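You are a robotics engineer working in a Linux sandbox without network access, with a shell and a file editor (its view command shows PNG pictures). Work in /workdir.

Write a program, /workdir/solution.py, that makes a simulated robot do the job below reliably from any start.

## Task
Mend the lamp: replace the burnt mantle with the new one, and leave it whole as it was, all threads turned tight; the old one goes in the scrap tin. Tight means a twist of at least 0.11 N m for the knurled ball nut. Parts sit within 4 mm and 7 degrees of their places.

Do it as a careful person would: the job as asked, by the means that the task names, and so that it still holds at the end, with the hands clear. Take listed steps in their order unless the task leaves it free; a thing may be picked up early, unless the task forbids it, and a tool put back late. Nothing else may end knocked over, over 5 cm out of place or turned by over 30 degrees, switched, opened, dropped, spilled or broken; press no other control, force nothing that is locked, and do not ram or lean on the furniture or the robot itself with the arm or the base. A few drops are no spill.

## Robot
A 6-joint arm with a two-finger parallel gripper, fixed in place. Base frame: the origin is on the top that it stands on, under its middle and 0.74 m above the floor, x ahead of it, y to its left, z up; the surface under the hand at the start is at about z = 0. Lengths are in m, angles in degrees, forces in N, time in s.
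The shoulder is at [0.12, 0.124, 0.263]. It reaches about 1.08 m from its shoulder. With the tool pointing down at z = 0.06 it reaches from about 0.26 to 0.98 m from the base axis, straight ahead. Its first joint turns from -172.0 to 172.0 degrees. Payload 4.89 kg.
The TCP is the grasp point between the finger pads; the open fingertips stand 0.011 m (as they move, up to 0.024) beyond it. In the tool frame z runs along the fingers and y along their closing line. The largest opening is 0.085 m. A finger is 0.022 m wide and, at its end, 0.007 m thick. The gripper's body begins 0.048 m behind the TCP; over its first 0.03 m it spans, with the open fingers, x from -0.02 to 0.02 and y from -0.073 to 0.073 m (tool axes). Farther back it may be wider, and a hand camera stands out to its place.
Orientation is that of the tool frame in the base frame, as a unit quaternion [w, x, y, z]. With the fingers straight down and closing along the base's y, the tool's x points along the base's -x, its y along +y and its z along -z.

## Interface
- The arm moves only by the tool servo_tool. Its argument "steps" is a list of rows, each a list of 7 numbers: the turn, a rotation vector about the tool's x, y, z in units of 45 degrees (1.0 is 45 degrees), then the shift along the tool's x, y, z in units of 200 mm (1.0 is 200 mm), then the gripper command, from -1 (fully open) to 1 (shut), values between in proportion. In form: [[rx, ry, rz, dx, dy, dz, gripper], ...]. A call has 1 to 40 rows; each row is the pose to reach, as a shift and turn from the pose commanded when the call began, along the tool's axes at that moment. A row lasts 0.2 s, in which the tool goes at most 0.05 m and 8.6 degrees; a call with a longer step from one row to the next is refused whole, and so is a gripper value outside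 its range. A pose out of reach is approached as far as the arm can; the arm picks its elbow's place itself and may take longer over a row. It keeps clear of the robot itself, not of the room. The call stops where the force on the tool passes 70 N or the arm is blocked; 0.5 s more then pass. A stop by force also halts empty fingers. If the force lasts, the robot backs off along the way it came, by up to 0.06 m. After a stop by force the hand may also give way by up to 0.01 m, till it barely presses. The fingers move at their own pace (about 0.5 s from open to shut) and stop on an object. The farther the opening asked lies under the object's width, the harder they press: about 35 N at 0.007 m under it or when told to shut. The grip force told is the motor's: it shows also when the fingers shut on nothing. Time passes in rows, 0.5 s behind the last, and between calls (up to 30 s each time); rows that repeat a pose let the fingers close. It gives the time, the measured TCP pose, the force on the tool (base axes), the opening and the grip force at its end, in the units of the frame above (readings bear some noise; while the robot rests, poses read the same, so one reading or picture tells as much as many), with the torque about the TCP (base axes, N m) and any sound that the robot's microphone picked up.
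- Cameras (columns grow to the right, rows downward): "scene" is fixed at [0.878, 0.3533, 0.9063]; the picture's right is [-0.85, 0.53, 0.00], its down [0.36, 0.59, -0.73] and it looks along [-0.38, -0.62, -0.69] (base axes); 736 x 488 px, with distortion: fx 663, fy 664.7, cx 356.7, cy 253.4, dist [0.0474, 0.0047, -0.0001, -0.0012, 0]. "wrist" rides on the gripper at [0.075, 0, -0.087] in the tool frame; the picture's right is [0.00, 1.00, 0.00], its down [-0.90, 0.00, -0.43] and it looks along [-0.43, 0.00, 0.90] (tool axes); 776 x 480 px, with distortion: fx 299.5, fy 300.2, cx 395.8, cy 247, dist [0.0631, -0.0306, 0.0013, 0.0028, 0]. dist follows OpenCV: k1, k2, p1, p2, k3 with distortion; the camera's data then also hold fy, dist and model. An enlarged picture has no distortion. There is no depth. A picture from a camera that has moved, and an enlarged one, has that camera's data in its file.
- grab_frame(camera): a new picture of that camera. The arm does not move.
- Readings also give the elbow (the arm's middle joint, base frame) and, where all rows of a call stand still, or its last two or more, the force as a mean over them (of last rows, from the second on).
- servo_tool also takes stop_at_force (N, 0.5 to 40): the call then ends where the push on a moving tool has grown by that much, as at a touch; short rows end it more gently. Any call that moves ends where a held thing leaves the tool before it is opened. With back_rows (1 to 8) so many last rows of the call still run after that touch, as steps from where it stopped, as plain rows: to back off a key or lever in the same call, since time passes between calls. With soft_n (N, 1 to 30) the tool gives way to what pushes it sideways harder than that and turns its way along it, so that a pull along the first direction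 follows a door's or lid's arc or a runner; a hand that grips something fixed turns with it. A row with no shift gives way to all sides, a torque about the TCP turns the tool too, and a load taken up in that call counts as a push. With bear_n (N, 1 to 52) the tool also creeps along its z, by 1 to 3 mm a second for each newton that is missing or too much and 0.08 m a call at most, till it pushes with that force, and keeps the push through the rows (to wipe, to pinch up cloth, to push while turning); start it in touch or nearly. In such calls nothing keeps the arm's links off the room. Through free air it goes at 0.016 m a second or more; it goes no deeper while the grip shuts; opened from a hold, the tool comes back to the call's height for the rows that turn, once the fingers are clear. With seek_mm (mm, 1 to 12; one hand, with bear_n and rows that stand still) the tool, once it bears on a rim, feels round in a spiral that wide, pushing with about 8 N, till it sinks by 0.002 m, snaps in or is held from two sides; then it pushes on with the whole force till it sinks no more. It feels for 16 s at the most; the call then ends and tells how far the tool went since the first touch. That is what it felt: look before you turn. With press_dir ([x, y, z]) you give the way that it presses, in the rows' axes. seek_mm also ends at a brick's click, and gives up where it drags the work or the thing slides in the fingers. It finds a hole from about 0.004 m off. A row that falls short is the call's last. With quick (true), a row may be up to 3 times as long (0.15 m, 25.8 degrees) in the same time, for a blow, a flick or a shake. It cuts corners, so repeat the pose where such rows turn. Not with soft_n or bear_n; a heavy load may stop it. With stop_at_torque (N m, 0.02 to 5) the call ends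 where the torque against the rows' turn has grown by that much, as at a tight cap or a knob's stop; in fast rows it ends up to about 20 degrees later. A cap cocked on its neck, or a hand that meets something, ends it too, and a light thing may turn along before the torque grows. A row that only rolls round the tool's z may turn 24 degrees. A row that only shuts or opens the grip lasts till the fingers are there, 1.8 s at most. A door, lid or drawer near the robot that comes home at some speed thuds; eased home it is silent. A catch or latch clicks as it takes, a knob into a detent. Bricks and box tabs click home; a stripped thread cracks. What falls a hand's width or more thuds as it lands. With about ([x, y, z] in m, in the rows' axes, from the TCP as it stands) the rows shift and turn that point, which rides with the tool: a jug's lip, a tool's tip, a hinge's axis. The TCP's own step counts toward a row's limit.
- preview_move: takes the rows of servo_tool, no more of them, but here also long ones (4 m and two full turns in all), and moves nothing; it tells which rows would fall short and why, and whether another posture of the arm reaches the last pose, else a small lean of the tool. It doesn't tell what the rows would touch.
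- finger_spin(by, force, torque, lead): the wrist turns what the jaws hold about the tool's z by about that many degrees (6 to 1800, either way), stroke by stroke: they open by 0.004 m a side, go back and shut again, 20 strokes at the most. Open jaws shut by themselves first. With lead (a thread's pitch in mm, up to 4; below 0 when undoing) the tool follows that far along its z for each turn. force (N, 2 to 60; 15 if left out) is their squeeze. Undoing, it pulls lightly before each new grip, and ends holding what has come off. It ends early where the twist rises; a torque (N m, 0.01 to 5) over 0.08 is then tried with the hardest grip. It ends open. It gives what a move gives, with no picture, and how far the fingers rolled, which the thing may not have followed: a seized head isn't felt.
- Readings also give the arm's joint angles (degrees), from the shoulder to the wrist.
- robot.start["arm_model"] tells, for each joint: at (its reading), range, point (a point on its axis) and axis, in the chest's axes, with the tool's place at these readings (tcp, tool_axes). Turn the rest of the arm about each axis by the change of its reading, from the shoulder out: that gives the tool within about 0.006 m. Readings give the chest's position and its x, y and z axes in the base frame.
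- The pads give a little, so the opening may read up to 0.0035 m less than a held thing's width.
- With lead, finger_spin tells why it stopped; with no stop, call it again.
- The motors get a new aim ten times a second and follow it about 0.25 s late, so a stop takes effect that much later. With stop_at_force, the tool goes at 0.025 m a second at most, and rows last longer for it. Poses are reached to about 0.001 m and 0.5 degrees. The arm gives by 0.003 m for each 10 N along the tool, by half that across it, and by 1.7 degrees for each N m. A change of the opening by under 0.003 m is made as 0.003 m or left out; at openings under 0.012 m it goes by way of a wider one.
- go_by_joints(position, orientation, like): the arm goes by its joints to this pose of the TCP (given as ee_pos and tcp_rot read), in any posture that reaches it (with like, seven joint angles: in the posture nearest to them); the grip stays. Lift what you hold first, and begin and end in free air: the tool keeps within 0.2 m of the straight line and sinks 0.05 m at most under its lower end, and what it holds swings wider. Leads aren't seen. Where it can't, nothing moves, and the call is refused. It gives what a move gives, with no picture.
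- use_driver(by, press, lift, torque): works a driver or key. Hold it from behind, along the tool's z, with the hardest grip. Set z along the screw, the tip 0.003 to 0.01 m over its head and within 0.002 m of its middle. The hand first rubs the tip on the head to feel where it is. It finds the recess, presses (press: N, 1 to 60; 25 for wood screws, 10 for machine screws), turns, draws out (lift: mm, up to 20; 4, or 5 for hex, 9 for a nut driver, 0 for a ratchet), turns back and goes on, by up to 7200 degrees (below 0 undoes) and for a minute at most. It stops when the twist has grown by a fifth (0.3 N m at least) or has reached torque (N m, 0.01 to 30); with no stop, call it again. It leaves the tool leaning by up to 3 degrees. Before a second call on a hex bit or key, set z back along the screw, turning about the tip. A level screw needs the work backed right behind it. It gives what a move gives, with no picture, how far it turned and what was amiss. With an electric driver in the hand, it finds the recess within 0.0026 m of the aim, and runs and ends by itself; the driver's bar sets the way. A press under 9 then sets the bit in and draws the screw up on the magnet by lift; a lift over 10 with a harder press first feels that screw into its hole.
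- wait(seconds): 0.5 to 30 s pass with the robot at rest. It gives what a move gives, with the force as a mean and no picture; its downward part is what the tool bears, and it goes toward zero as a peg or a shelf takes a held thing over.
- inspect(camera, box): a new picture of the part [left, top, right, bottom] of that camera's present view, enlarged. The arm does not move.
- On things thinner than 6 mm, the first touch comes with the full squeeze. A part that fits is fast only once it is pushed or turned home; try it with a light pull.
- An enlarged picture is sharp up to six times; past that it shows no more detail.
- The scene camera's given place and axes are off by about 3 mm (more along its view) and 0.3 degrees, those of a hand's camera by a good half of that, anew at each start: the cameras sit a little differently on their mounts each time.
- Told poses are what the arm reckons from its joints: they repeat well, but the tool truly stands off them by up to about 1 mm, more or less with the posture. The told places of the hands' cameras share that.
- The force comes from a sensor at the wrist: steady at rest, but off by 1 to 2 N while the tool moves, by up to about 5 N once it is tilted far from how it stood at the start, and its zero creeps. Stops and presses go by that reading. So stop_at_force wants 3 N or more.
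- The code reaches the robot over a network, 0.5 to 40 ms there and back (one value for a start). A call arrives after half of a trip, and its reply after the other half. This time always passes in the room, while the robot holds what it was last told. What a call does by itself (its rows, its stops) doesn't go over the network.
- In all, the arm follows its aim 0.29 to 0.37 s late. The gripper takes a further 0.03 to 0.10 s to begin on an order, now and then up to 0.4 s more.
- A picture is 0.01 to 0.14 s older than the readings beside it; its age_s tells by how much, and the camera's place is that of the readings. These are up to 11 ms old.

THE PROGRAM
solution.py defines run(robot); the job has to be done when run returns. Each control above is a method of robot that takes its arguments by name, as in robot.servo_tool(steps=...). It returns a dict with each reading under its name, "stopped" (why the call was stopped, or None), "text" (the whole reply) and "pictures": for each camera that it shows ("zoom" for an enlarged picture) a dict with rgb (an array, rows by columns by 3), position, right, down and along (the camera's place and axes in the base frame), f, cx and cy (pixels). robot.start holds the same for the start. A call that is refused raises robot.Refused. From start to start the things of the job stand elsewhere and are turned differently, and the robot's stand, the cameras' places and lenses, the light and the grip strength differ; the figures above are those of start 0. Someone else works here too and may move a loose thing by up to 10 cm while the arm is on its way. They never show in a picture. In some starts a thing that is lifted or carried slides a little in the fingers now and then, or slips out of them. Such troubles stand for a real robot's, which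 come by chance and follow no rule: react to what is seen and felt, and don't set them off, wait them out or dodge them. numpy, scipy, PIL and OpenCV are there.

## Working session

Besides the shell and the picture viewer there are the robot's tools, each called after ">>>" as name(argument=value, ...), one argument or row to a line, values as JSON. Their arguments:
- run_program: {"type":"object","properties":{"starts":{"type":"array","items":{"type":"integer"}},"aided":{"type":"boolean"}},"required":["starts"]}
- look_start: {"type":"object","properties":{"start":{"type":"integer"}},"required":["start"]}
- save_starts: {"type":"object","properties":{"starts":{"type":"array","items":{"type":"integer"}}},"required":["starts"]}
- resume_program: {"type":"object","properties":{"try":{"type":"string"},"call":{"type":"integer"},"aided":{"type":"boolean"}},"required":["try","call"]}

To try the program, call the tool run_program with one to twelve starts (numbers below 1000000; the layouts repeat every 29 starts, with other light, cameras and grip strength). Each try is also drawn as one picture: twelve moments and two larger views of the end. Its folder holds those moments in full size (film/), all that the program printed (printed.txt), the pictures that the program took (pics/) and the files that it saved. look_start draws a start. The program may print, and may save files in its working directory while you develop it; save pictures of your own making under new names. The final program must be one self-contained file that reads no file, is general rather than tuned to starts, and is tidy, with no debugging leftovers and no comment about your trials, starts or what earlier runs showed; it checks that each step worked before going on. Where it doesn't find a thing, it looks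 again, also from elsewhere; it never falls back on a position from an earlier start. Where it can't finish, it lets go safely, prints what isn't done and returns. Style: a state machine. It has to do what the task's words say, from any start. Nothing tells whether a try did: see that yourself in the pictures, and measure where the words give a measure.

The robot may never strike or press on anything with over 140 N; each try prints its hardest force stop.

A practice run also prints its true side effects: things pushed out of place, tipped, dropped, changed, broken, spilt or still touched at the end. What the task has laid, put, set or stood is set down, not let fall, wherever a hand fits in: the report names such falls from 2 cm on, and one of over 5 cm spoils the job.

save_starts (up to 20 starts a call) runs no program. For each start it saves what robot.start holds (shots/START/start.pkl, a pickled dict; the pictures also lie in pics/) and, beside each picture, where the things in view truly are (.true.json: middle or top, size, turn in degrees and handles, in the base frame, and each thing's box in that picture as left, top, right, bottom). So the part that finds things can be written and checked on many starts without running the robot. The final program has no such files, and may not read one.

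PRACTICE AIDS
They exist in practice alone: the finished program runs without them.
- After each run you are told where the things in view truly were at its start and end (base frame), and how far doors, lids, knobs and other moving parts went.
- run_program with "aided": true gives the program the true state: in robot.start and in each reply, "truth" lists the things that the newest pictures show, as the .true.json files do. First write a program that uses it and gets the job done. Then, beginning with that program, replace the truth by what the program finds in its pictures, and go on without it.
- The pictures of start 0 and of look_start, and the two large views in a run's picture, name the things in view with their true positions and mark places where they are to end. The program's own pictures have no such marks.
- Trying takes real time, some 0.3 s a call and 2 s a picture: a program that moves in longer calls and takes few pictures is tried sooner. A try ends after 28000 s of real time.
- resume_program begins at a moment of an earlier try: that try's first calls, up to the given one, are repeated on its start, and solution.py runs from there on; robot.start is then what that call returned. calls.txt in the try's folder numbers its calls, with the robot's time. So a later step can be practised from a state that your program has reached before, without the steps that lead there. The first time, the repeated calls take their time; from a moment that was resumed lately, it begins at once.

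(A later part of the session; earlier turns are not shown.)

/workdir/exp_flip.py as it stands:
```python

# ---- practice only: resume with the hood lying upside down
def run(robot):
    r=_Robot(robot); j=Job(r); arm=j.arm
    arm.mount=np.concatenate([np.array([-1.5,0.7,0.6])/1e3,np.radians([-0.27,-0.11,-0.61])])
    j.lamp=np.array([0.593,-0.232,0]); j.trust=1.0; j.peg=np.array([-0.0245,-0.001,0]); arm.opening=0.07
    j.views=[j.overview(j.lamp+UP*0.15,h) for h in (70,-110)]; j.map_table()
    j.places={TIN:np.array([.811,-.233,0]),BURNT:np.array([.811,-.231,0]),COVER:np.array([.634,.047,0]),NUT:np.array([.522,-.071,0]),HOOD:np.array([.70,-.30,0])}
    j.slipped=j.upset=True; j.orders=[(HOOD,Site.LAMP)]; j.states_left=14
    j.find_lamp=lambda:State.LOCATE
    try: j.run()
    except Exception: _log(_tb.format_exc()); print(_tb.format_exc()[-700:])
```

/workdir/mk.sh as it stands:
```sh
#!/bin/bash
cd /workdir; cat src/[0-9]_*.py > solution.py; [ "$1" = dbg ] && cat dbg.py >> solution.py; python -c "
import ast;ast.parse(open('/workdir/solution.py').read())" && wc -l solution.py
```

```bash
cd /workdir && sed -n 341,700p src/6_job.py; cat dbg.py
```

```text
            self.table.add(view)
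        self.arm.wall = self.table.wall()

    def overview(self, point, heading):
        self.arm.go(*self.arm.viewpoint(point, SURVEY_HEIGHT, heading))
        return self.arm.look()

    def lamp_view(self, heading):
        arm = self.arm
        tilt = arm.hold.part.tilt if arm.hold else 0.0
        level = 0.19 if HOOD not in self.places and not (arm.hold and self.part is HOOD) else 0.14
        arm.go(*arm.viewpoint(self.lamp + UP * level, arm.travel_height, heading, tilt))
        return arm.look(np.concatenate([self.lamp + RING * 0.078 + UP * z for z in (0.1, level)]
                                       + [self.lamp + RING * 0.015 + UP * 0.25]))

    def table_view(self, thing, foot):
        """An enlarged view of a thing on the table, from low down where the arm has room."""
        arm, part = self.arm, self.part
        heading = self.stance(part, foot, thing)
        heading, middle = arm.heading if heading is None else heading, foot + UP * thing.height * 0.7
        pose = arm.viewpoint(middle, thing.height + (0.11 if arm.hold else 0.075), heading, part.tilt)
        if thing is GLOBE or self.arm_room(*pose, self.obstacles((part, thing)))[0] < 0.015:
            pose = arm.viewpoint(middle, arm.travel_height, heading)
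        arm.go(*pose)
        return arm.look(middle + RING * (thing.radius + 0.035))

    def sides(self, point):
        return [angle_of(point) + side for side in (90, -90, 10, 150)]

    def search(self, thing):
        """The rough place of the new mantle or the tin, with more views if those at hand don't show it."""
        for heading in self.sides(self.lamp):
            guesses = colour_guesses(self.views, thing, self.lamp, 0.55)
            for guess in guesses:
                if apart(guess, self.lamp) > 0.07 and self.table.is_amid(guess, thing.radius + 0.04):
                    return guess
            self.views.append(self.overview(self.lamp + bearing(heading) * 0.22, heading + 180))
            self.table.add(self.views[-1])
        raise Setback(f"the {thing.name} is nowhere to be seen")

    def see_on_table(self, thing):
        """The foot of a thing that stands on the table, from close by; None if it is not found."""
        for guess in self.leads(thing):
            for _ in range(3):
                foot = self.recognise(self.table_view(thing, guess), thing, guess)
                if foot is None:
                    break
                if apart(foot, guess) < 0.018:
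                    return foot
                guess = foot
        return None

    def leads(self, thing):
        """Places worth a close look: where the thing was left, then where it shows from all round."""
        arm = self.arm
        last = at_height(self.places.get(thing, arm.place), 0.0)
        if thing in self.places and not (self.slipped and thing is self.part and not arm.hold):
            yield last
        span = 0.4 if self.upset and thing is not TIN else 0.2
        aims = [(last + bearing(heading) * span / 2, heading + 180) for heading in self.sides(last)]
        for point, heading in [(last, arm.heading)] + aims:
            view = self.overview(point, heading)
            self.table.add(view)
            guesses = guesses_for(view, thing, last, span)
            if thing in FALLEN:
                guesses = guesses_for(view, FALLEN[thing].patch, last, span) + guesses
            others = [self.lamp] + [foot for other, foot in self.places.items()
                                    if other is not thing and {thing, other} != {BURNT, TIN}]
            for guess in guesses:
                if apart(others, guess).min() > 0.02 and apart(guess, self.lamp) > 0.06:
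                    others.append(guess)
                    view = arm.look(guess + UP * thing.height * 0.7 + RING * (thing.radius + 0.035))
                    foot = self.recognise(view, thing, guess)
                    if foot is not None:
                        yield foot
                        break

    def recognise(self, view, thing, guess):
        """The place of the thing near guess, or None; notes how it lies if it has fallen over."""
        foot, self.lie = spot(view, thing, guess, 0.03), None
        if thing in FALLEN and (foot is None or self.upset):
            match = best_match(view, thing, standing(view, thing, guess, 0.03) + lying(view, thing, guess, 0.03))
            if match and match.lean > 20:
                foot, self.lie = at_height(match.place + match.axes[:, 2] * thing.height / 2, 0.0), match
        return foot

    def see_lamp(self):
        """A close view of the lamp, which is looked for if it has been moved."""
        arm = self.arm
        for heading in [None] + ([arm.heading] if arm.hold else self.sides(self.lamp)):
            if heading is None or self.note_lamp(self.overview(self.lamp + UP * 0.15, heading), 0.15, 0.01):
                view = self.lamp_view(self.lamp_heading())
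                if self.note_lamp(view, 0.025, 0.1 if arm.hold else 1.0) or (arm.hold and heading is not None):
                    return view
        raise Setback("the lamp is nowhere to be seen")

    def note_lamp(self, view, span, weight):
        """Find the lamp within span, and weigh that against earlier sightings unless it has moved."""
        matches = []
        for form in (CLOSED_LAMP, OPEN_LAMP):
            guesses = ring_guesses(view, form, self.lamp, span, 8)
            fits = [fit(view, form.outlines, guess, reach=0.0012) for guess in [self.lamp] + guesses]
            matches += [best_match(view, form, fits[:1], 0.55), best_match(view, form, fits[1:], 0.7)]
        match = max(filter(None, matches), key=lambda match: match.support, default=None)
        if match:
            self.trust = weight + (self.trust / 2 if apart(match.place, self.lamp) < 0.003 else 0.0)
            self.lamp = self.lamp + (at_height(match.place, 0.0) - self.lamp) * weight / self.trust
        return match is not None

    def note_peg(self, view, thing, z=0.0):
        """Find the peg that is bare or bears this thing; tells whether there is one."""
        feet = self.lamp + RING * PEG_OUT + UP * z
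        shares = ndimage.uniform_filter1d(view.share(thing.colour, feet[:, None] + thing.core), 7, mode="wrap")
        guesses = feet.take(np.argmax(shares) + np.arange(-3, 4), axis=0, mode="wrap")
        match = best_match(view, thing, [fit(view, thing.outlines, guess, reach=0.0015) for guess in guesses])
        if match:
            self.peg = at_height(match.place - self.lamp, 0.0)
        return match is not None

    def see_on_lamp(self, part):
        """The foot of a part that is on the lamp, seated or not; None if it is not there."""
        view = self.see_lamp()
        if part is BURNT:
            return self.lamp + self.peg + UP * part.seat if self.note_peg(view, part, part.seat) else None
        if part is NEW:
            matches = [fit(view, part.outlines, self.lamp + self.peg + UP * part.seat, reach=0.002)]
        else:
            across = 0.0004 if part is NUT else 0.003
            matches = [fit(view, part.outlines, self.lamp + UP * z, reach=0.002, shift=(across, across, 0.003))
                       for z in np.arange(part.seat, part.entry + 0.004, 0.004)]
        match = best_match(view, part, matches)
        return match and match.place

    # -- planning

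    def obstacles(self, without):
        """Points on all that stands about, but for these things."""
        things = dict(self.places)
        known = [OWN_STAND, (self.lamp, HOOD.radius), *((foot, thing.radius) for thing, foot in things.items())]
        points = [self.table.clutter(known, self.arm.wall)]
        if OPEN_LAMP not in without:
            points += [self.lamp + RING[::3] * radius + UP * z for radius, z in LAMP_BULK]
            things = {part: self.lamp + UP * part.seat for part in (GLOBE, HOOD, COVER, NUT)} | things
        for thing, foot in things.items():
            if thing not in without:
                points += [foot + RING[::3] * thing.radius + UP * z for z in np.arange(thing.height, 0, -0.03)]
        return cKDTree(np.concatenate(points))

    def arm_room(self, places, heading, tilt, obstacles):
        """The room left round the arm when it has come down on these places; -1 if it can't."""
        low, high = (Posture(poses, heading, tilt, self.arm.wall)
                     for poses in (places, places * [1, 1, 0] + UP * (OVER_ALL + self.part.grip[2])))
        gaps = (obstacles.query(low.centres, distance_upper_bound=0.14)[0] - low.radii).min(axis=1)
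        room = np.minimum(np.minimum(gaps, low.wall_gap), 0.07 - low.cramp / 2)
        return np.where(low.sound & high.sound, room, -1.0)

    def roomiest(self, choices, poses, costs, obstacles, least=-0.04):
        """The choice whose pose has the most room for its cost, or None if none has enough."""
        arm = self.arm
        room = np.array([self.arm_room(*pose, obstacles)[0] for pose in poses])
        bumps = np.array([sum(apart(place, pose[0]) < 0.06 and abs(wrap(heading - pose[1])) < 25
                              for place, heading in arm.bumps) for pose in poses])
        room = room - 0.03 * bumps
        best = [k for k in np.argsort(costs - room) if room[k] > least]
        clear = (k for k in best if not arm.meets_itself(*poses[k]))
        return choices[next(clear, best[0])] if best else None

    def stance(self, part, foot, site=None):
        """The heading at which the arm has room to hold the part at this foot; None if there is none.

        Mantles on the lamp are held from outside; other parts go back the way round that they were.
        """
        arm, on_lamp = self.arm, apart(foot, self.lamp) < 0.04
        wanted, turns = arm.heading, np.arange(-180, 180, 15)
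        costs = 0.00005 * np.abs(turns)
        if on_lamp and part in (BURNT, NEW):
            wanted, turns = angle_of(self.lamp - foot), np.arange(-16, 17, 4)
            costs = 0.0005 * np.abs(turns)
        elif part in self.turned and part in self.homes:
            wanted = -self.turned[part] if arm.hold else self.homes[part] + self.turned[part]
            costs = costs + 0.04 * (turns != 0)
        poses = [(part.grip_place(foot, heading), heading, part.tilt) for heading in wanted + turns]
        return self.roomiest(wanted + turns, poses, costs,
                             self.obstacles((part, site, OPEN_LAMP if on_lamp else None)))

    def lamp_heading(self):
        arm, part = self.arm, self.part
        if not arm.hold:
            return arm.heading
        if part is NUT:
            return self.wound_heading(-STROKE / 2)
        heading = self.stance(part, self.lamp + (self.peg if part is NEW else 0) + UP * part.seat)
        if heading is None:
            raise Setback("the arm has no room at the lamp")
        return heading

    def wound_heading(self, roll):
        return Posture(self.lamp + UP * 0.26, 0.0, 0.0).roll[0] - roll

    def parking_place(self, part):
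        """A foot and heading near the lamp with free table round the part and room for the arm."""
        feet = self.table.cells[::2, ::2].reshape(-1, 3)
        ever, of_late = (room[::2, ::2].ravel() - part.radius for room in self.table.room())
        others = {**self.places, CLOSED_LAMP: self.lamp}
        gap = np.min([apart(feet, foot) - thing.radius - part.radius
                      for thing, foot in others.items() if thing is not part], axis=0)
        awkward = (np.maximum(np.abs(apart(feet, [0, 0]) - 0.61) - 0.13, 0)
                   + np.maximum(0.25 - self.arm.wall.gap(feet), 0) / 2)
        merit = (np.minimum(gap, 0.1) + np.minimum(ever, 0.08) + np.minimum(of_late, 0.03)
                 - 0.25 * apart(feet, self.lamp) - awkward)
        merit[(ever < 0.025) | (gap < 0.035)] = -np.inf
        chosen = np.argsort(-merit)[:300]
        obstacles, turns, hold = self.obstacles((part,)), np.arange(-180, 180, 30), self.arm.hold
        scores = np.array([merit[chosen] - 0.0001 * abs(by)
                           + 2 * self.arm_room(*hold.pose_for(feet[chosen], self.arm.heading + by), obstacles)
                           for by in turns])
        k, n = np.unravel_index(np.argmax(scores), scores.shape)
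        if scores[k, n] < -1:
            raise Setback("there is no free place on the table")
        return feet[chosen[n]], self.arm.heading + turns[k]

    # -- handling

    def note_loss(self):
        """A part that has left the fingers is to be looked for beneath them."""
        arm = self.arm
        if arm.hold and not arm.grips(arm.hold.jaws):
            part, foot = arm.hold.part, at_height(arm.place + arm.axes @ arm.hold.offset, 0.0)
            self.note_turn(part, arm.heading)
            self.places[part], arm.hold = foot, None
            self.slipped = self.upset = True
            if apart(foot, self.lamp) < 0.04:
                del self.places[part]

    def note_turn(self, part, degrees):
        if part in self.turned:
            self.turned[part] += degrees

    def let_go(self):
        arm, hold = self.arm, self.arm.hold
        self.note_turn(hold.part, arm.heading)
        arm.release(hold.jaws)
        if hold.jaws is not hold.part:      # it leans on the fingers till they are drawn back
            arm.move(arm.place - arm.axes[:, 2] * 0.1)
        arm.rise(arm.place[2] + 0.07 if arm.place[2] < 0.12 else None)

    def set_down(self, foot, heading):
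        """Lower the held part till it stands, and let go of it."""
        arm = self.arm
        place, heading, tilt = arm.hold.pose_for(foot, heading)
        arm.go(place + UP * 0.025, heading, tilt)
        if not arm.move(place - UP * 0.007, step=0.002, force=3):
            raise Setback("nothing bears it there")
        if arm.place[2] > place[2] + 0.013 and not arm.hold.balks:
            arm.hold.balks += 1
            raise Setback("something is in its way there")
        self.let_go()

    def lower_in(self, centre, heading, tilt):
        """Lower the held part over its rod or peg or into its tray; tells whether it went down.

        After each miss it feels round for the way more widely.
        """
        arm, part = self.arm, self.arm.hold.part
        seated = at_height(centre, part.seat) - tool_axes(heading, tilt) @ arm.hold.offset
        depth = part.entry - part.seat
        arm.go(seated + UP * (depth + 0.014), heading, tilt)
        for poke in POKES[:1 + 6 * arm.hold.misses]:
            place = seated + facing(heading) @ poke * (0.003 if part is GLOBE else 0.0015)
            arm.move(place + UP * (depth + 0.008), heading, tilt)
            free = arm.feel("contact_force", 2)
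            for _ in range(4):
                touched = arm.move(place - UP * 0.004, step=0.001 if part is NUT else 0.0015, force=4)
                gap = arm.place[2] - seated[2]
                if not touched:
                    raise Setback("nothing bears it on the lamp")
                if gap < 0.002 or (part is NUT and gap < depth + 0.002):
                    return True
                if gap > depth - 0.0005:
                    break
                push = (arm.feel("contact_force", 2) - free) * [1, 1, 0]
                place = place + push / max(np.linalg.norm(push), 1.0) * 0.0005
                arm.move(at_height(place, arm.place[2] + 0.0005))
            if gap < 0.4 * depth:
                return True
            arm.move(at_height(place, seated[2] + depth + 0.008), step=0.005)
        return False

    def take_nut(self, foot, roll):
        """Grip the nut on the lamp anew, with the roll joint wound to this angle."""
        arm, heading = self.arm, self.wound_heading(roll)
        arm.set_jaws(NUT.opening)
        place = NUT.grip_place(foot, heading)
        if apart(arm.place, place) < 0.005:
            arm.roll(roll - arm.roll_joint)
            arm.move(place, heading, 0.0)
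        else:
            arm.go(place, heading)
        arm.grasp(NUT)

    def comes_free(self):
        return not self.arm.move(self.arm.place + UP * 0.005, step=0.0006, force=3)

    def tighten(self, foot):
        """Turn the nut on by small steps while bearing down on it; tells whether it came tight."""
        arm = self.arm
        arm.set_jaws(NUT.opening)
        zero, twists = arm.feel("torque", 4)[2], []
        self.take_nut(foot, 0.0)
        arm.roll(0.0, 0.0015)
        for _ in range(20):
            arm.roll(2.5)
            twists.append(arm.reading["torque"][2] - zero)
            if np.sum(np.array(twists) > TIGHT) == 3 or twists[-1] > 1.6 * TIGHT:
                return True
        return False


def run(robot):
    Job(robot).run()


# ---- development logging
import time as _t, traceback as _tb, pickle as _pk
_T0=_t.time(); _f=open('log.txt','w'); _truth={}; _N=[0]
np.set_printoptions(precision=1,suppress=True,linewidth=200)
def _log(*a): print(*a,file=_f,flush=True)
def _mm(v): return None if v is None else np.round(np.asarray(v,float)*1e3,1).tolist()
_names={'ball nut':'knurled ball nut','rain cover':'rain cover','hood':'lamp hood','globe':'glass globe','burnt mantle':'burnt mantle','new mantle':'new mantle','lamp':'camp lamp base','scrap tin':'scrap tin'}
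def _tr(name):
    t=_truth.get(_names.get(name)); return t and ('T',t.get('centre'),t.get('yaw'),t.get('tilt'),t.get('foot_top_z'))
class _Robot:
    def __init__(s,r): s.r=r; s.start=r.start; s.Refused=r.Refused
    def __getattr__(s,n):
        def call(**kw):
            _N[0]+=1; o=getattr(s.r,n)(**kw); t=o.get('truth')
            if t:
                for x in (t.get('things',t) if isinstance(t,dict) else t): _truth[x['name']]=x
            if n=='servo_tool':
                ex=[l[:150] for l in o['text'].split('\n') if not l.startswith(('chest','elbow','time_s','ee_pos','tcp_rot','contact_force','torque','width','grip_force','joint','mean force','stops so','hardest'))]
                _log('   #%d'%_N[0],'t',o['time_s'],'n',len(kw['steps']),{k:v for k,v in kw.items() if k!='steps'} or '',_mm(o['ee_pos']),'j6',o['joint angles'][6],'F',o['contact_force'],'Tz',o['torque'][2],'w',o['width'],o['grip_force'],*ex)
            elif n=='preview_move':
                if 'body' in o['text']: _log('  #%d'%_N[0],'preview',o['text'][:120])
            else: _log('  #%d'%_N[0],n,kw,'wall %.0f'%(_t.time()-_T0))
            return o
        return call
def _wrap(cls,name,show):
    f=getattr(cls,name)
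    def g(s,*a,**k):
        r=f(s,*a,**k); show(s,r,*a); return r
    setattr(cls,name,g)
def _state(name):
    f=getattr(Job,name)
    def g(s):
        _log('==',name,s.part.name,'call',_N[0],'t',s.arm.reading['time_s'],'wall %.0f'%(_t.time()-_T0))
        try: return f(s)
        except Exception as e: _log('!! ',repr(e)); raise
    setattr(Job,name,g)
for _s in State:
    if _s is not State.END: _state(_s.name.lower())
_wrap(Job,'survey',lambda s,r:_log(' mount',_mm(s.arm.mount[:3]),np.round(np.degrees(s.arm.mount[3:]),2).tolist(),'lamp',_mm(s.lamp),_tr('lamp'),s.arm.wall,{k.name:_mm(v) for k,v in s.places.items()}))
_wrap(Job,'note_lamp',lambda s,r,*a:_log(' lamp',r,_mm(s.lamp),_tr('lamp')))
_wrap(Job,'note_peg',lambda s,r,*a:_log(' peg',r,_mm(s.peg),None if s.peg is None else '%.1f deg'%angle_of(s.peg)))
_wrap(Job,'see_on_lamp',lambda s,r,p:_log(' on lamp',p.name,_mm(r),_tr(p.name)))
_wrap(Job,'see_on_table',lambda s,r,p:_log(' on table',p.name,_mm(r),_tr(p.name)))
_wrap(Job,'parking_place',lambda s,r,p:_log(' parking',p.name,_mm(r[0]),round(r[1]),'room %.3f'%s.arm_room(*s.arm.hold.pose_for(*r),s.obstacles((p,)))[0]))
_wrap(Job,'stance',lambda s,r,p,f,site=None:_log(' stance',p.name,r and round(r),'turned',s.turned.get(p),'room %.3f'%s.arm_room(p.grip_place(f,r or 0),r or 0,p.tilt,s.obstacles((p,site,OPEN_LAMP if apart(f,s.lamp)<0.04 else None)))[0]))
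_wrap(Job,'recognise',lambda s,r,v,t,g:_log(' recognise',t.name,'guess',_mm(g),'->',_mm(r),s.lie and ('lean %.0f az %.0f sup %.2f'%(s.lie.lean,angle_of(s.lie.axes[:,2]),s.lie.support)),_tr(t.name)))
_wrap(Job,'roomiest',lambda s,r,c,poses,costs,ob,*a:isinstance(c[0],Righting) and _log(' ways',[(round(w.angle),round(w.heading),round(w.tilt),'%.3f'%s.arm_room(*p,ob)[0],'*'*(w is r)) for w,p in zip(c,poses)]))
_wrap(Job,'roomiest',lambda s,r,c,poses,costs,ob,*a:isinstance(c[0],tuple) and r and _log(' shove',_mm(r[0][0]),round(r[0][1]),r[0][2],_mm(r[1]),'%.3f'%s.arm_room(*r[0],ob)[0]))
_wrap(Hold,'watch',lambda s,r,v:_log(' hold',s.part.name,s.seen,'off nominal',_mm(facing(angle_of(v.tool[:,1])-90).T@v.tool@s.offset+s.part.grip),'lean',np.round(np.degrees((facing(angle_of(v.tool[:,1])-90).T@v.tool@s.axes)[:2,2]),1).tolist(),'centre',_mm(v.tcp+v.tool@(s.offset+s.axes[:,2]*s.part.height/2)),_tr(s.part.name)))
_bm=best_match
def best_match(view,thing,matches,least=0.6):
    r=_bm(view,thing,matches,least); _log('  match',thing.name,[(round(float(m.support),2),round(float(view.share(thing.colour,m.place+thing.core@m.axes.T)),2)) for m in (matches if len(matches)<12 else sorted(matches,key=lambda m:-m.support)[:6])]); return r
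_look=Arm.look; _poses=[]
def _lk(s,points=None):
    h=s.hold and (s.hold.part.name,s.hold.offset.copy(),s.hold.axes.copy())
    v=_look(s,points); _poses.append(dict(call=_N[0],tcp=s.place,width=s.reading['width'],mount=s.mount,hold=h,truth=dict(_truth))); _pk.dump(_poses,open('poses.pkl','wb')); return v
Arm.look=_lk
def run(robot):
    try: Job(_Robot(robot)).run()
    except Exception: _log(_tb.format_exc()); print(_tb.format_exc()[-700:])
```

>>> resume_program(
  try="017_start16",
  call=343,
  aided=true,
)

```text
start 16: the program ran to its end; ended at 670 s after 10 calls; force stops 0; side effects: none; picture: runs/018_start16/film.png
truly, at the start (base frame, m): camp lamp base middle [0.593, -0.232, 0.118], turned -177.0 degrees; white mantle middle [0.617, -0.231, 0.139], turned -177.0 degrees; new mantle middle [0.749, -0.092, 0.023], turned -46.0 degrees; glass globe middle [0.593, -0.232, 0.143], turned -177.0 degrees; lamp hood middle [0.593, -0.232, 0.198], turned -177.0 degrees; rain cover middle [0.593, -0.232, 0.222], turned -177.0 degrees; knurled ball nut middle [0.593, -0.232, 0.242], turned -177.0 degrees; burnt mantle middle [0.569, -0.233, 0.139], turned -177.0 degrees; mantle scrap top [0.811, -0.233, 0.004], turned 152.0 degrees; camp lamp leaflet middle [0.216, -0.39, 0.133], turned 173.0 degrees
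truly, at the end (base frame, m): camp lamp base middle [0.593, -0.232, 0.118], turned -177.0 degrees; white mantle middle [0.617, -0.231, 0.139], turned -177.0 degrees; new mantle middle [0.57, -0.234, 0.139], turned 125.0 degrees; glass globe middle [0.593, -0.231, 0.143], turned -97.0 degrees; lamp hood middle [0.781, -0.37, 0.017], turned -109.0 degrees; rain cover middle [0.634, 0.047, 0.008], turned -176.0 degrees; knurled ball nut middle [0.522, -0.071, 0.011], turned -116.0 degrees; burnt mantle middle [0.811, -0.231, 0.027], turned -73.0 degrees; mantle scrap top [0.811, -0.233, 0.004], turned 152.0 degrees
ne 1321, in leads
    view = arm.look(guess + UP * thing.height * 0.7 + RING * (thing.radius + 0.035))
  File "solution.py", line 1627, in _lk
    v=_look(s,points); _poses.append(dict(call=_N[0],tcp=s.place,width=s.reading['width'],mount=s.mount,hold=h,truth=dict(_truth))); _pk.dump(_poses,open('poses.pkl','wb')); return v
  File "solution.py", line 893, in look
    picture = self.robot.inspect(camera="wrist", box=self.box_round(points))["pictures"]["zoom"]
                                                     ~~~~~~~~~~~~~~^^^^^^^^
  File "solution.py", line 900, in box_round
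    lens = self.robot.start["pictures"]["wrist"]
           ~~~~~~~~~~~~~~~~~~~~~~~~~~~~^^^^^^^^^
KeyError: 'wrist'
```

```bash
cd /workdir && sed -i 's|    r=_Robot(robot); j=Job(r); arm=j.arm|    r=_Robot(robot); r.start={**robot.start,"pictures":robot.grab_frame(camera="wrist")["pictures"]}; j=Job(r); arm=j.arm|' exp_flip.py && ./mk.sh dbg && cat exp_flip.py >> solution.py && tail -12 solution.py | head -4
```

```text
1631 solution.py

# ---- practice only: resume with the hood lying upside down
def run(robot):
    r=_Robot(robot); r.start={**robot.start,"pictures":robot.grab_frame(camera="wrist")["pictures"]}; j=Job(r); arm=j.arm
```

>>> resume_program(
  try="017_start16",
  call=343,
  aided=true,
)

```text
start 16: the program ran to its end; ended at 845 s after 92 calls; force stops 0; side effects: none; picture: runs/019_start16/film.png
truly, at the start (base frame, m): camp lamp base middle [0.593, -0.232, 0.118], turned -177.0 degrees; white mantle middle [0.617, -0.231, 0.139], turned -177.0 degrees; new mantle middle [0.749, -0.092, 0.023], turned -46.0 degrees; glass globe middle [0.593, -0.232, 0.143], turned -177.0 degrees; lamp hood middle [0.593, -0.232, 0.198], turned -177.0 degrees; rain cover middle [0.593, -0.232, 0.222], turned -177.0 degrees; knurled ball nut middle [0.593, -0.232, 0.242], turned -177.0 degrees; burnt mantle middle [0.569, -0.233, 0.139], turned -177.0 degrees; mantle scrap top [0.811, -0.233, 0.004], turned 152.0 degrees; camp lamp leaflet middle [0.216, -0.39, 0.133], turned 173.0 degrees
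truly, at the end (base frame, m): camp lamp base middle [0.593, -0.232, 0.118], turned -177.0 degrees; white mantle middle [0.617, -0.231, 0.139], turned -177.0 degrees; new mantle middle [0.57, -0.234, 0.139], turned 125.0 degrees; glass globe middle [0.592, -0.232, 0.143], turned -102.0 degrees; lamp hood middle [0.788, -0.371, 0.017], turned -103.0 degrees; rain cover middle [0.634, 0.047, 0.008], turned -176.0 degrees; knurled ball nut middle [0.522, -0.071, 0.011], turned -116.0 degrees; burnt mantle middle [0.811, -0.231, 0.027], turned -73.0 degrees; mantle scrap top [0.811, -0.233, 0.004], turned 152.0 degrees; scrap tin middle [0.811, -0.233, 0.011], turned 152.0 degrees
RIGHT, hood: the jaws did not close on the hood
RECOVER, hood: the arm fell short of its aim
RIGHT, hood: the jaws did not close on the hood
RIGHT, hood: the jaws did not close on the hood
RIGHT, hood: it left the fingers
Not done: the hood is not fitted to the lamp.
```

```bash
cd /workdir && cut -c1-260 runs/019_start16/log.txt | grep -v "match" | head -150
```

```text
   #1 t 658.6 n 14  [593.1, -230.4, 460.5] j6 -106.7 F [-0.3, 0.6, -0.1] Tz 0.0 w 0.07 0.1
   #2 t 659.7 n 2  [593.2, -230.5, 459.5] j6 -106.7 F [-0.4, 0.3, -0.1] Tz 0.0 w 0.07 0.0
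  #3 grab_frame {'camera': 'wrist'} wall 7
   #4 t 663.0 n 13  [593.6, -232.4, 459.3] j6 -12.8 F [-0.1, 0.5, -0.3] Tz 0.02 w 0.07 0.1
   #5 t 666.1 n 12  [592.0, -232.9, 460.4] j6 72.8 F [-0.1, 0.6, 0.1] Tz 0.01 w 0.07 0.0
   #6 t 667.1 n 2  [592.7, -233.7, 460.4] j6 72.8 F [-0.5, 0.2, 0.1] Tz 0.02 w 0.07 0.1
  #7 grab_frame {'camera': 'wrist'} wall 13
== locate hood call 7 t 667.1 wall 13
   #8 t 669.2 n 5  [708.4, -275.6, 459.8] j6 75.8 F [-0.3, 0.6, 0.1] Tz 0.01 w 0.07 0.1
   #9 t 670.2 n 2  [709.4, -275.0, 460.3] j6 76.0 F [-0.1, 0.5, 0.2] Tz 0.02 w 0.07 0.1
  #10 grab_frame {'camera': 'wrist'} wall 17
  #11 inspect {'camera': 'wrist', 'box': [337, 112, 569, 255]} wall 21
 recognise hood guess [783.0, -370.0, 0.0] -> [783.6, -370.8, 0.0] lean 180 az -29 sup 1.00 ('T', [0.781, -0.37, 0.017], -109.0, 180, [0.0, 0.033])
 stance hood None turned 0.0 room -0.041
   #12 t 674.3 n 6  [781.1, -376.8, 309.5] j6 72.7 F [-0.2, 0.6, 0.7] Tz 0.01 w 0.07 0.1
   #13 t 675.4 n 2  [781.9, -376.2, 310.5] j6 72.8 F [-0.4, 0.3, 0.1] Tz 0.01 w 0.07 0.1
  #14 inspect {'camera': 'wrist', 'box': [231, 54, 560, 258]} wall 25
 recognise hood guess [783.6, -370.8, 0.0] -> [782.5, -370.8, 0.0] lean 180 az -66 sup 1.00 ('T', [0.781, -0.37, 0.017], -109.0, 180, [0.0, 0.033])
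 on table hood [782.5, -370.8, 0.0] ('T', [0.781, -0.37, 0.017], -109.0, 180, [0.0, 0.033])
== right hood call 14 t 675.4 wall 26
 ways [(110, 0, -62, '-1.000', ''), (110, 180, 48, '-1.000', ''), (110, 30, -62, '-1.000', ''), (110, 210, 48, '-1.000', ''), (110, 60, -62, '0.002', '*'), (110, 240, 48, '-1.000', ''), (110, 90, -62, '-0.041', ''), (110, 270, 48, '-0.026', ''), (110, 120, -62
   #16 t 677.1 n 2  [781.9, -376.2, 310.6] j6 72.8 F [-0.4, 0.8, 0.3] Tz 0.02 w 0.0196 0.1
   #17 t 680.4 n 13  [683.0, -300.4, 311.0] j6 -11.1 F [1.1, 0.7, 0.6] Tz 0.04 w 0.0196 0.1
   #18 t 683.4 n 12  [750.4, -339.6, 309.4] j6 -70.4 F [-0.3, 1.0, 2.4] Tz 0.12 w 0.0196 0.0
   #19 t 693.5 n 17 {'stop_at_force': 6} [751.3, -339.9, 78.5] j6 -70.7 F [-0.7, 0.9, 2.4] Tz 0.17 w 0.0196 0.1
   #20 t 694.6 n 2  [750.6, -340.7, 78.5] j6 -70.2 F [-0.6, 1.3, 2.2] Tz 0.19 w 0.0196 0.0
   #21 t 697.6 n 12 {'stop_at_force': 4} [751.5, -339.3, 52.4] j6 -70.0 F [-0.4, 1.1, 2.2] Tz 0.15 w 0.0196 0.1 the forearm leant on something, up to 24 N
   #22 t 698.9 n 2  [751.6, -339.9, 52.9] j6 -69.7 F [-3.0, 1.5, 8.2] Tz 0.14 w 0.0008 21.1 the forearm leant on something, up to 26 N
   #23 t 700.7 n 2  [752.1, -340.1, 54.4] j6 -69.6 F [-1.1, 0.8, 2.0] Tz 0.21 w 0.02 0.3 the forearm leant on something, up to 22 N
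!!  Setback('the jaws did not close on the hood')
== recover hood call 23 t 700.7 wall 44
   #24 t 703.3 n 10  [752.3, -341.2, 303.4] j6 -70.1 F [-0.7, 1.1, 2.1] Tz 0.18 w 0.02 0.1 the forearm leant on something, up to 15 N
!!  Setback('the arm fell short of its aim')
== recover hood call 24 t 703.3 wall 46
   #25 t 704.4 n 2  [752.4, -341.1, 309.7] j6 -69.7 F [-1.0, 1.2, 2.5] Tz 0.21 w 0.02 0.1
== locate hood call 25 t 704.4 wall 47
   #26 t 706.9 n 9  [606.6, -208.7, 311.0] j6 -94.1 F [-0.2, 0.7, 0.3] Tz 0.0 w 0.02 0.0
   #27 t 707.9 n 2  [607.7, -208.3, 309.9] j6 -93.5 F [-0.3, 0.1, 0.3] Tz 0.01 w 0.02 0.0
  #28 inspect {'camera': 'wrist', 'box': [221, 45, 570, 261]} wall 51
 lamp True [594.6, -232.3, 0.0] ('T', [0.593, -0.232, 0.118], -177.0, 0, [0.0, 0.236])
   #29 t 710.5 n 8  [739.2, -370.4, 460.4] j6 -98.0 F [0.0, 0.6, -0.2] Tz 0.01 w 0.02 0.0
   #30 t 711.6 n 2  [739.6, -369.9, 459.6] j6 -98.0 F [-0.4, 0.3, -0.3] Tz 0.0 w 0.02 0.1
  #31 grab_frame {'camera': 'wrist'} wall 55
  #32 inspect {'camera': 'wrist', 'box': [249, 85, 494, 237]} wall 59
 recognise hood guess [786.5, -371.8, 0.0] -> [785.7, -370.9, 0.0] lean 180 az -62 sup 1.00 ('T', [0.783, -0.371, 0.017], -108.0, 179, [-0.001, 0.035])
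 stance hood 74 turned 0.0 room 0.060
   #34 t 715.6 n 6  [797.9, -328.8, 310.7] j6 -108.0 F [-0.6, -0.1, 0.4] Tz 0.01 w 0.02 0.0
   #35 t 724.6 n 15 {'stop_at_force': 6} [797.6, -329.4, 107.5] j6 -108.0 F [-0.3, 0.4, 0.4] Tz 0.02 w 0.02 0.0
   #36 t 725.7 n 2  [797.2, -329.1, 108.8] j6 -108.1 F [-0.4, 0.2, 0.2] Tz 0.02 w 0.02 0.0
  #37 inspect {'camera': 'wrist', 'box': [47, 0, 746, 432]} wall 69
 recognise hood guess [785.7, -370.9, 0.0] -> [785.8, -371.4, 0.0] lean 180 az 55 sup 1.00 ('T', [0.783, -0.371, 0.017], -108.0, 179, [-0.001, 0.035])
 on table hood [785.8, -371.4, 0.0] ('T', [0.783, -0.371, 0.017], -108.0, 179, [-0.001, 0.035])
== right hood call 37 t 725.7 wall 69
 ways [(110, 0, -62, '-1.000', ''), (110, 180, 48, '-1.000', ''), (110, 30, -62, '-1.000', ''), (110, 210, 48, '-1.000', ''), (110, 60, -62, '0.002', '*'), (110, 240, 48, '-1.000', ''), (110, 90, -62, '-0.040', ''), (110, 270, 48, '-0.026', ''), (110, 120, -62
   #39 t 728.4 n 8  [796.6, -329.2, 309.1] j6 -108.1 F [0.0, 0.4, -0.4] Tz 0.01 w 0.02 0.0
   #40 t 730.8 n 9  [754.4, -341.3, 309.9] j6 -70.0 F [-0.5, 1.2, 2.3] Tz 0.15 w 0.02 0.1
   #41 t 741.0 n 17 {'stop_at_force': 6} [753.2, -340.9, 78.3] j6 -69.9 F [-0.4, 0.7, 2.6] Tz 0.14 w 0.02 0.1
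   #42 t 742.0 n 2  [753.8, -340.3, 78.2] j6 -70.2 F [-0.8, 1.0, 2.4] Tz 0.18 w 0.02 0.1
   #43 t 744.9 n 11 {'stop_at_force': 4} [756.0, -340.9, 53.8] j6 -71.1 F [-0.9, 0.8, 2.7] Tz 0.19 w 0.02 0.1 the forearm leant on something, up to 29 N
   #44 t 746.1 n 2  [755.6, -341.6, 54.3] j6 -70.9 F [-0.6, 0.7, 2.6] Tz 0.15 w 0.0 23.5 the forearm leant on something, up to 32 N
   #45 t 747.4 n 2  [756.2, -341.2, 53.7] j6 -71.2 F [-0.8, 0.2, 1.8] Tz 0.14 w 0.02 0.1 the forearm leant on something, up to 32 N
!!  Setback('the jaws did not close on the hood')
== recover hood call 45 t 747.4 wall 85
   #46 t 750.0 n 10  [755.7, -341.1, 305.0] j6 -70.7 F [-0.5, 1.1, 1.5] Tz 0.15 w 0.02 0.1 the forearm leant on something, up to 32 N
== locate hood call 46 t 750.0 wall 87
   #47 t 751.1 n 2  [755.9, -341.0, 310.1] j6 -70.7 F [-0.1, 0.9, 1.8] Tz 0.09 w 0.02 0.0
   #48 t 753.6 n 9  [608.5, -208.9, 309.1] j6 -94.3 F [0.1, 0.1, 0.3] Tz 0.0 w 0.02 0.0
   #49 t 754.6 n 2  [608.5, -208.6, 309.7] j6 -93.8 F [-0.2, 0.3, -0.1] Tz 0.0 w 0.02 0.0
  #50 inspect {'camera': 'wrist', 'box': [222, 46, 570, 261]} wall 92
 lamp True [594.4, -232.2, 0.0] ('T', [0.593, -0.232, 0.118], -177.0, 0, [0.0, 0.236])
   #51 t 757.1 n 8  [741.2, -369.0, 459.5] j6 -98.2 F [0.0, 0.3, 0.0] Tz 0.01 w 0.02 0.0
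   #52 t 758.2 n 2  [740.4, -368.4, 459.8] j6 -98.1 F [-0.3, -0.1, -0.2] Tz 0.01 w 0.02 0.1
  #53 grab_frame {'camera': 'wrist'} wall 97
  #54 inspect {'camera': 'wrist', 'box': [247, 84, 493, 236]} wall 100
 recognise hood guess [788.8, -373.4, 0.0] -> [788.4, -372.9, 0.0] lean 180 az -21 sup 1.00 ('T', [0.787, -0.373, 0.017], -108.0, 180, [0.0, 0.033])
 stance hood 75 turned 0.0 room 0.061
   #56 t 761.6 n 6  [800.1, -331.1, 309.7] j6 -108.5 F [-0.4, 0.2, 0.2] Tz 0.01 w 0.02 0.0
   #57 t 770.6 n 15 {'stop_at_force': 6} [799.1, -331.7, 108.0] j6 -108.5 F [-0.5, 0.5, 0.2] Tz 0.01 w 0.02 0.0
   #58 t 771.6 n 2  [799.1, -331.7, 107.9] j6 -108.4 F [-0.7, 0.0, 0.2] Tz 0.02 w 0.02 0.1
  #59 inspect {'camera': 'wrist', 'box': [44, 0, 742, 432]} wall 109
 recognise hood guess [788.4, -372.9, 0.0] -> [788.2, -373.2, 0.0] lean 180 az 62 sup 1.00 ('T', [0.787, -0.373, 0.017], -108.0, 180, [0.0, 0.033])
 on table hood [788.2, -373.2, 0.0] ('T', [0.787, -0.373, 0.017], -108.0, 180, [0.0, 0.033])
== right hood call 59 t 771.6 wall 109
 ways [(110, 0, -62, '-1.000', ''), (110, 180, 48, '-1.000', ''), (110, 30, -62, '-1.000', ''), (110, 210, 48, '-1.000', ''), (110, 60, -62, '0.001', '*'), (110, 240, 48, '-1.000', ''), (110, 90, -62, '-0.041', ''), (110, 270, 48, '-0.027', ''), (110, 120, -62
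   #61 t 774.2 n 8  [799.1, -331.7, 310.7] j6 -108.5 F [-0.5, 0.4, -0.1] Tz 0.0 w 0.02 0.1
   #62 t 776.7 n 9  [756.2, -343.3, 309.8] j6 -70.7 F [-0.8, 0.4, 2.0] Tz 0.14 w 0.02 0.1
   #63 t 786.9 n 17 {'stop_at_force': 6} [755.8, -343.7, 78.5] j6 -70.1 F [-1.1, 0.6, 2.0] Tz 0.2 w 0.02 0.0
   #64 t 787.9 n 2  [756.3, -342.5, 77.6] j6 -70.2 F [-0.8, 0.8, 2.1] Tz 0.17 w 0.02 0.1
   #65 t 790.8 n 11 {'stop_at_force': 4} [757.5, -343.2, 52.8] j6 -70.3 F [-0.9, 0.9, 2.4] Tz 0.2 w 0.02 0.1 the forearm leant on something, up to 24 N
   #66 t 792.0 n 2  [757.7, -343.1, 52.8] j6 -70.3 F [-0.7, 0.4, 2.5] Tz 0.17 w 0.0012 22.1 the forearm leant on something, up to 25 N
   #67 t 793.3 n 2  [757.9, -343.0, 52.7] j6 -70.3 F [-0.8, 1.0, 2.6] Tz 0.18 w 0.02 0.0 the forearm leant on something, up to 22 N
!!  Setback('the jaws did not close on the hood')
== recover hood call 67 t 793.3 wall 125
   #68 t 795.9 n 10  [757.6, -343.4, 305.4] j6 -70.7 F [-1.0, 0.6, 1.8] Tz 0.17 w 0.02 0.1 the forearm leant on something, up to 22 N
== locate hood call 68 t 795.9 wall 127
   #69 t 797.0 n 2  [757.5, -343.4, 310.3] j6 -70.4 F [-1.0, 0.9, 1.9] Tz 0.2 w 0.02 0.0
   #70 t 799.5 n 9  [608.1, -208.7, 309.5] j6 -94.1 F [-0.2, -0.1, -0.4] Tz 0.01 w 0.02 0.0
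   #71 t 800.5 n 2  [608.1, -209.0, 309.4] j6 -94.1 F [-0.1, -0.3, 0.0] Tz 0.01 w 0.02 0.1
  #72 inspect {'camera': 'wrist', 'box': [222, 46, 570, 261]} wall 132
 lamp True [594.3, -232.6, 0.0] ('T', [0.593, -0.232, 0.118], -177.0, 0, [0.0, 0.236])
   #73 t 803.2 n 8  [741.9, -367.6, 460.4] j6 -98.5 F [-0.5, 0.5, -0.3] Tz 0.0 w 0.02 0.1
   #74 t 804.3 n 2  [741.1, -368.1, 460.3] j6 -98.3 F [-0.3, 0.3, -0.3] Tz 0.0 w 0.02 0.0
  #75 grab_frame {'camera': 'wrist'} wall 136
  #76 inspect {'camera': 'wrist', 'box': [246, 82, 492, 235]} wall 142
 recognise hood guess [791.2, -374.2, 0.0] -> [790.5, -373.0, 0.0] lean 180 az -7 sup 1.00 ('T', [0.789, -0.373, 0.017], -107.0, 180, [0.0, 0.033])
 stance hood 75 turned 0.0 room 0.061
   #78 t 809.0 n 6  [801.4, -331.5, 309.6] j6 -108.1 F [-0.6, 0.0, 0.5] Tz 0.02 w 0.02 0.0
   #79 t 818.0 n 15 {'stop_at_force': 6} [801.4, -330.7, 108.0] j6 -108.6 F [0.0, -0.1, 0.3] Tz 0.02 w 0.02 0.1
   #80 t 819.0 n 2  [802.2, -331.6, 107.8] j6 -108.7 F [-0.1, 0.1, 0.3] Tz 0.02 w 0.02 0.1
  #81 inspect {'camera': 'wrist', 'box': [48, 0, 746, 432]} wall 151
 recognise hood guess [790.5, -373.0, 0.0] -> [790.4, -373.9, 0.0] lean 180 az 53 sup 1.00 ('T', [0.789, -0.373, 0.017], -107.0, 180, [0.0, 0.033])
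 on table hood [790.4, -373.9, 0.0] ('T', [0.789, -0.373, 0.017], -107.0, 180, [0.0, 0.033])
== right hood call 81 t 819.0 wall 151
 ways [(110, 0, -62, '-1.000', ''), (110, 180, 48, '-1.000', ''), (110, 30, -62, '-1.000', ''), (110, 210, 48, '-1.000', ''), (110, 60, -62, '0.002', '*'), (110, 240, 48, '-1.000', ''), (110, 90, -62, '-0.039', ''), (110, 270, 48, '-0.027', ''), (110, 120, -62
   #83 t 821.6 n 8  [803.2, -331.0, 310.2] j6 -108.4 F [-0.2, 0.5, 0.0] Tz 0.01 w 0.02 0.1
   #84 t 824.1 n 9  [758.5, -343.3, 309.7] j6 -70.5 F [-0.8, 1.0, 2.3] Tz 0.19 w 0.02 0.1
   #85 t 834.3 n 17 {'stop_at_force': 6} [758.0, -343.2, 78.8] j6 -70.1 F [-0.6, 0.7, 2.2] Tz 0.15 w 0.02 0.1
   #86 t 835.3 n 2  [757.9, -343.3, 78.0] j6 -70.5 F [-0.8, 1.0, 2.9] Tz 0.19 w 0.02 0.1
   #87 t 838.2 n 11 {'stop_at_force': 4} [759.9, -344.0, 51.4] j6 -70.5 F [-1.0, 0.8, 2.2] Tz 0.2 w 0.02 0.1 the forearm leant on something, up to 19 N
   #88 t 839.4 n 2  [759.6, -344.3, 51.9] j6 -70.2 F [-0.9, 0.5, 2.0] Tz 0.18 w 0.0016 22.2 the forearm leant on something, up to 20 N
   #89 t 840.5 n 12  [758.5, -344.2, 133.5] j6 -70.8 F [-1.2, 0.7, 2.2] Tz 0.18 w 0.0 23.7 the forearm leant on something, up to 20 N stopped in row 4: the held thing left the tool; the commanded pose is now the measured one
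!!  Setback('it left the fingers')
== give_up hood call 89 t 840.5 wall 165
== withdraw hood call 89 t 840.5 wall 165
   #90 t 841.9 n 2  [758.5, -344.5, 133.7] j6 -70.6 F [-1.0, 0.9, 2.0] Tz 0.2 w 0.0704 0.0
   #91 t 844.6 n 10  [758.7, -343.8, 379.7] j6 -70.7 F [-0.8, 0.6, 1.6] Tz 0.16 w 0.0704 0.1
```

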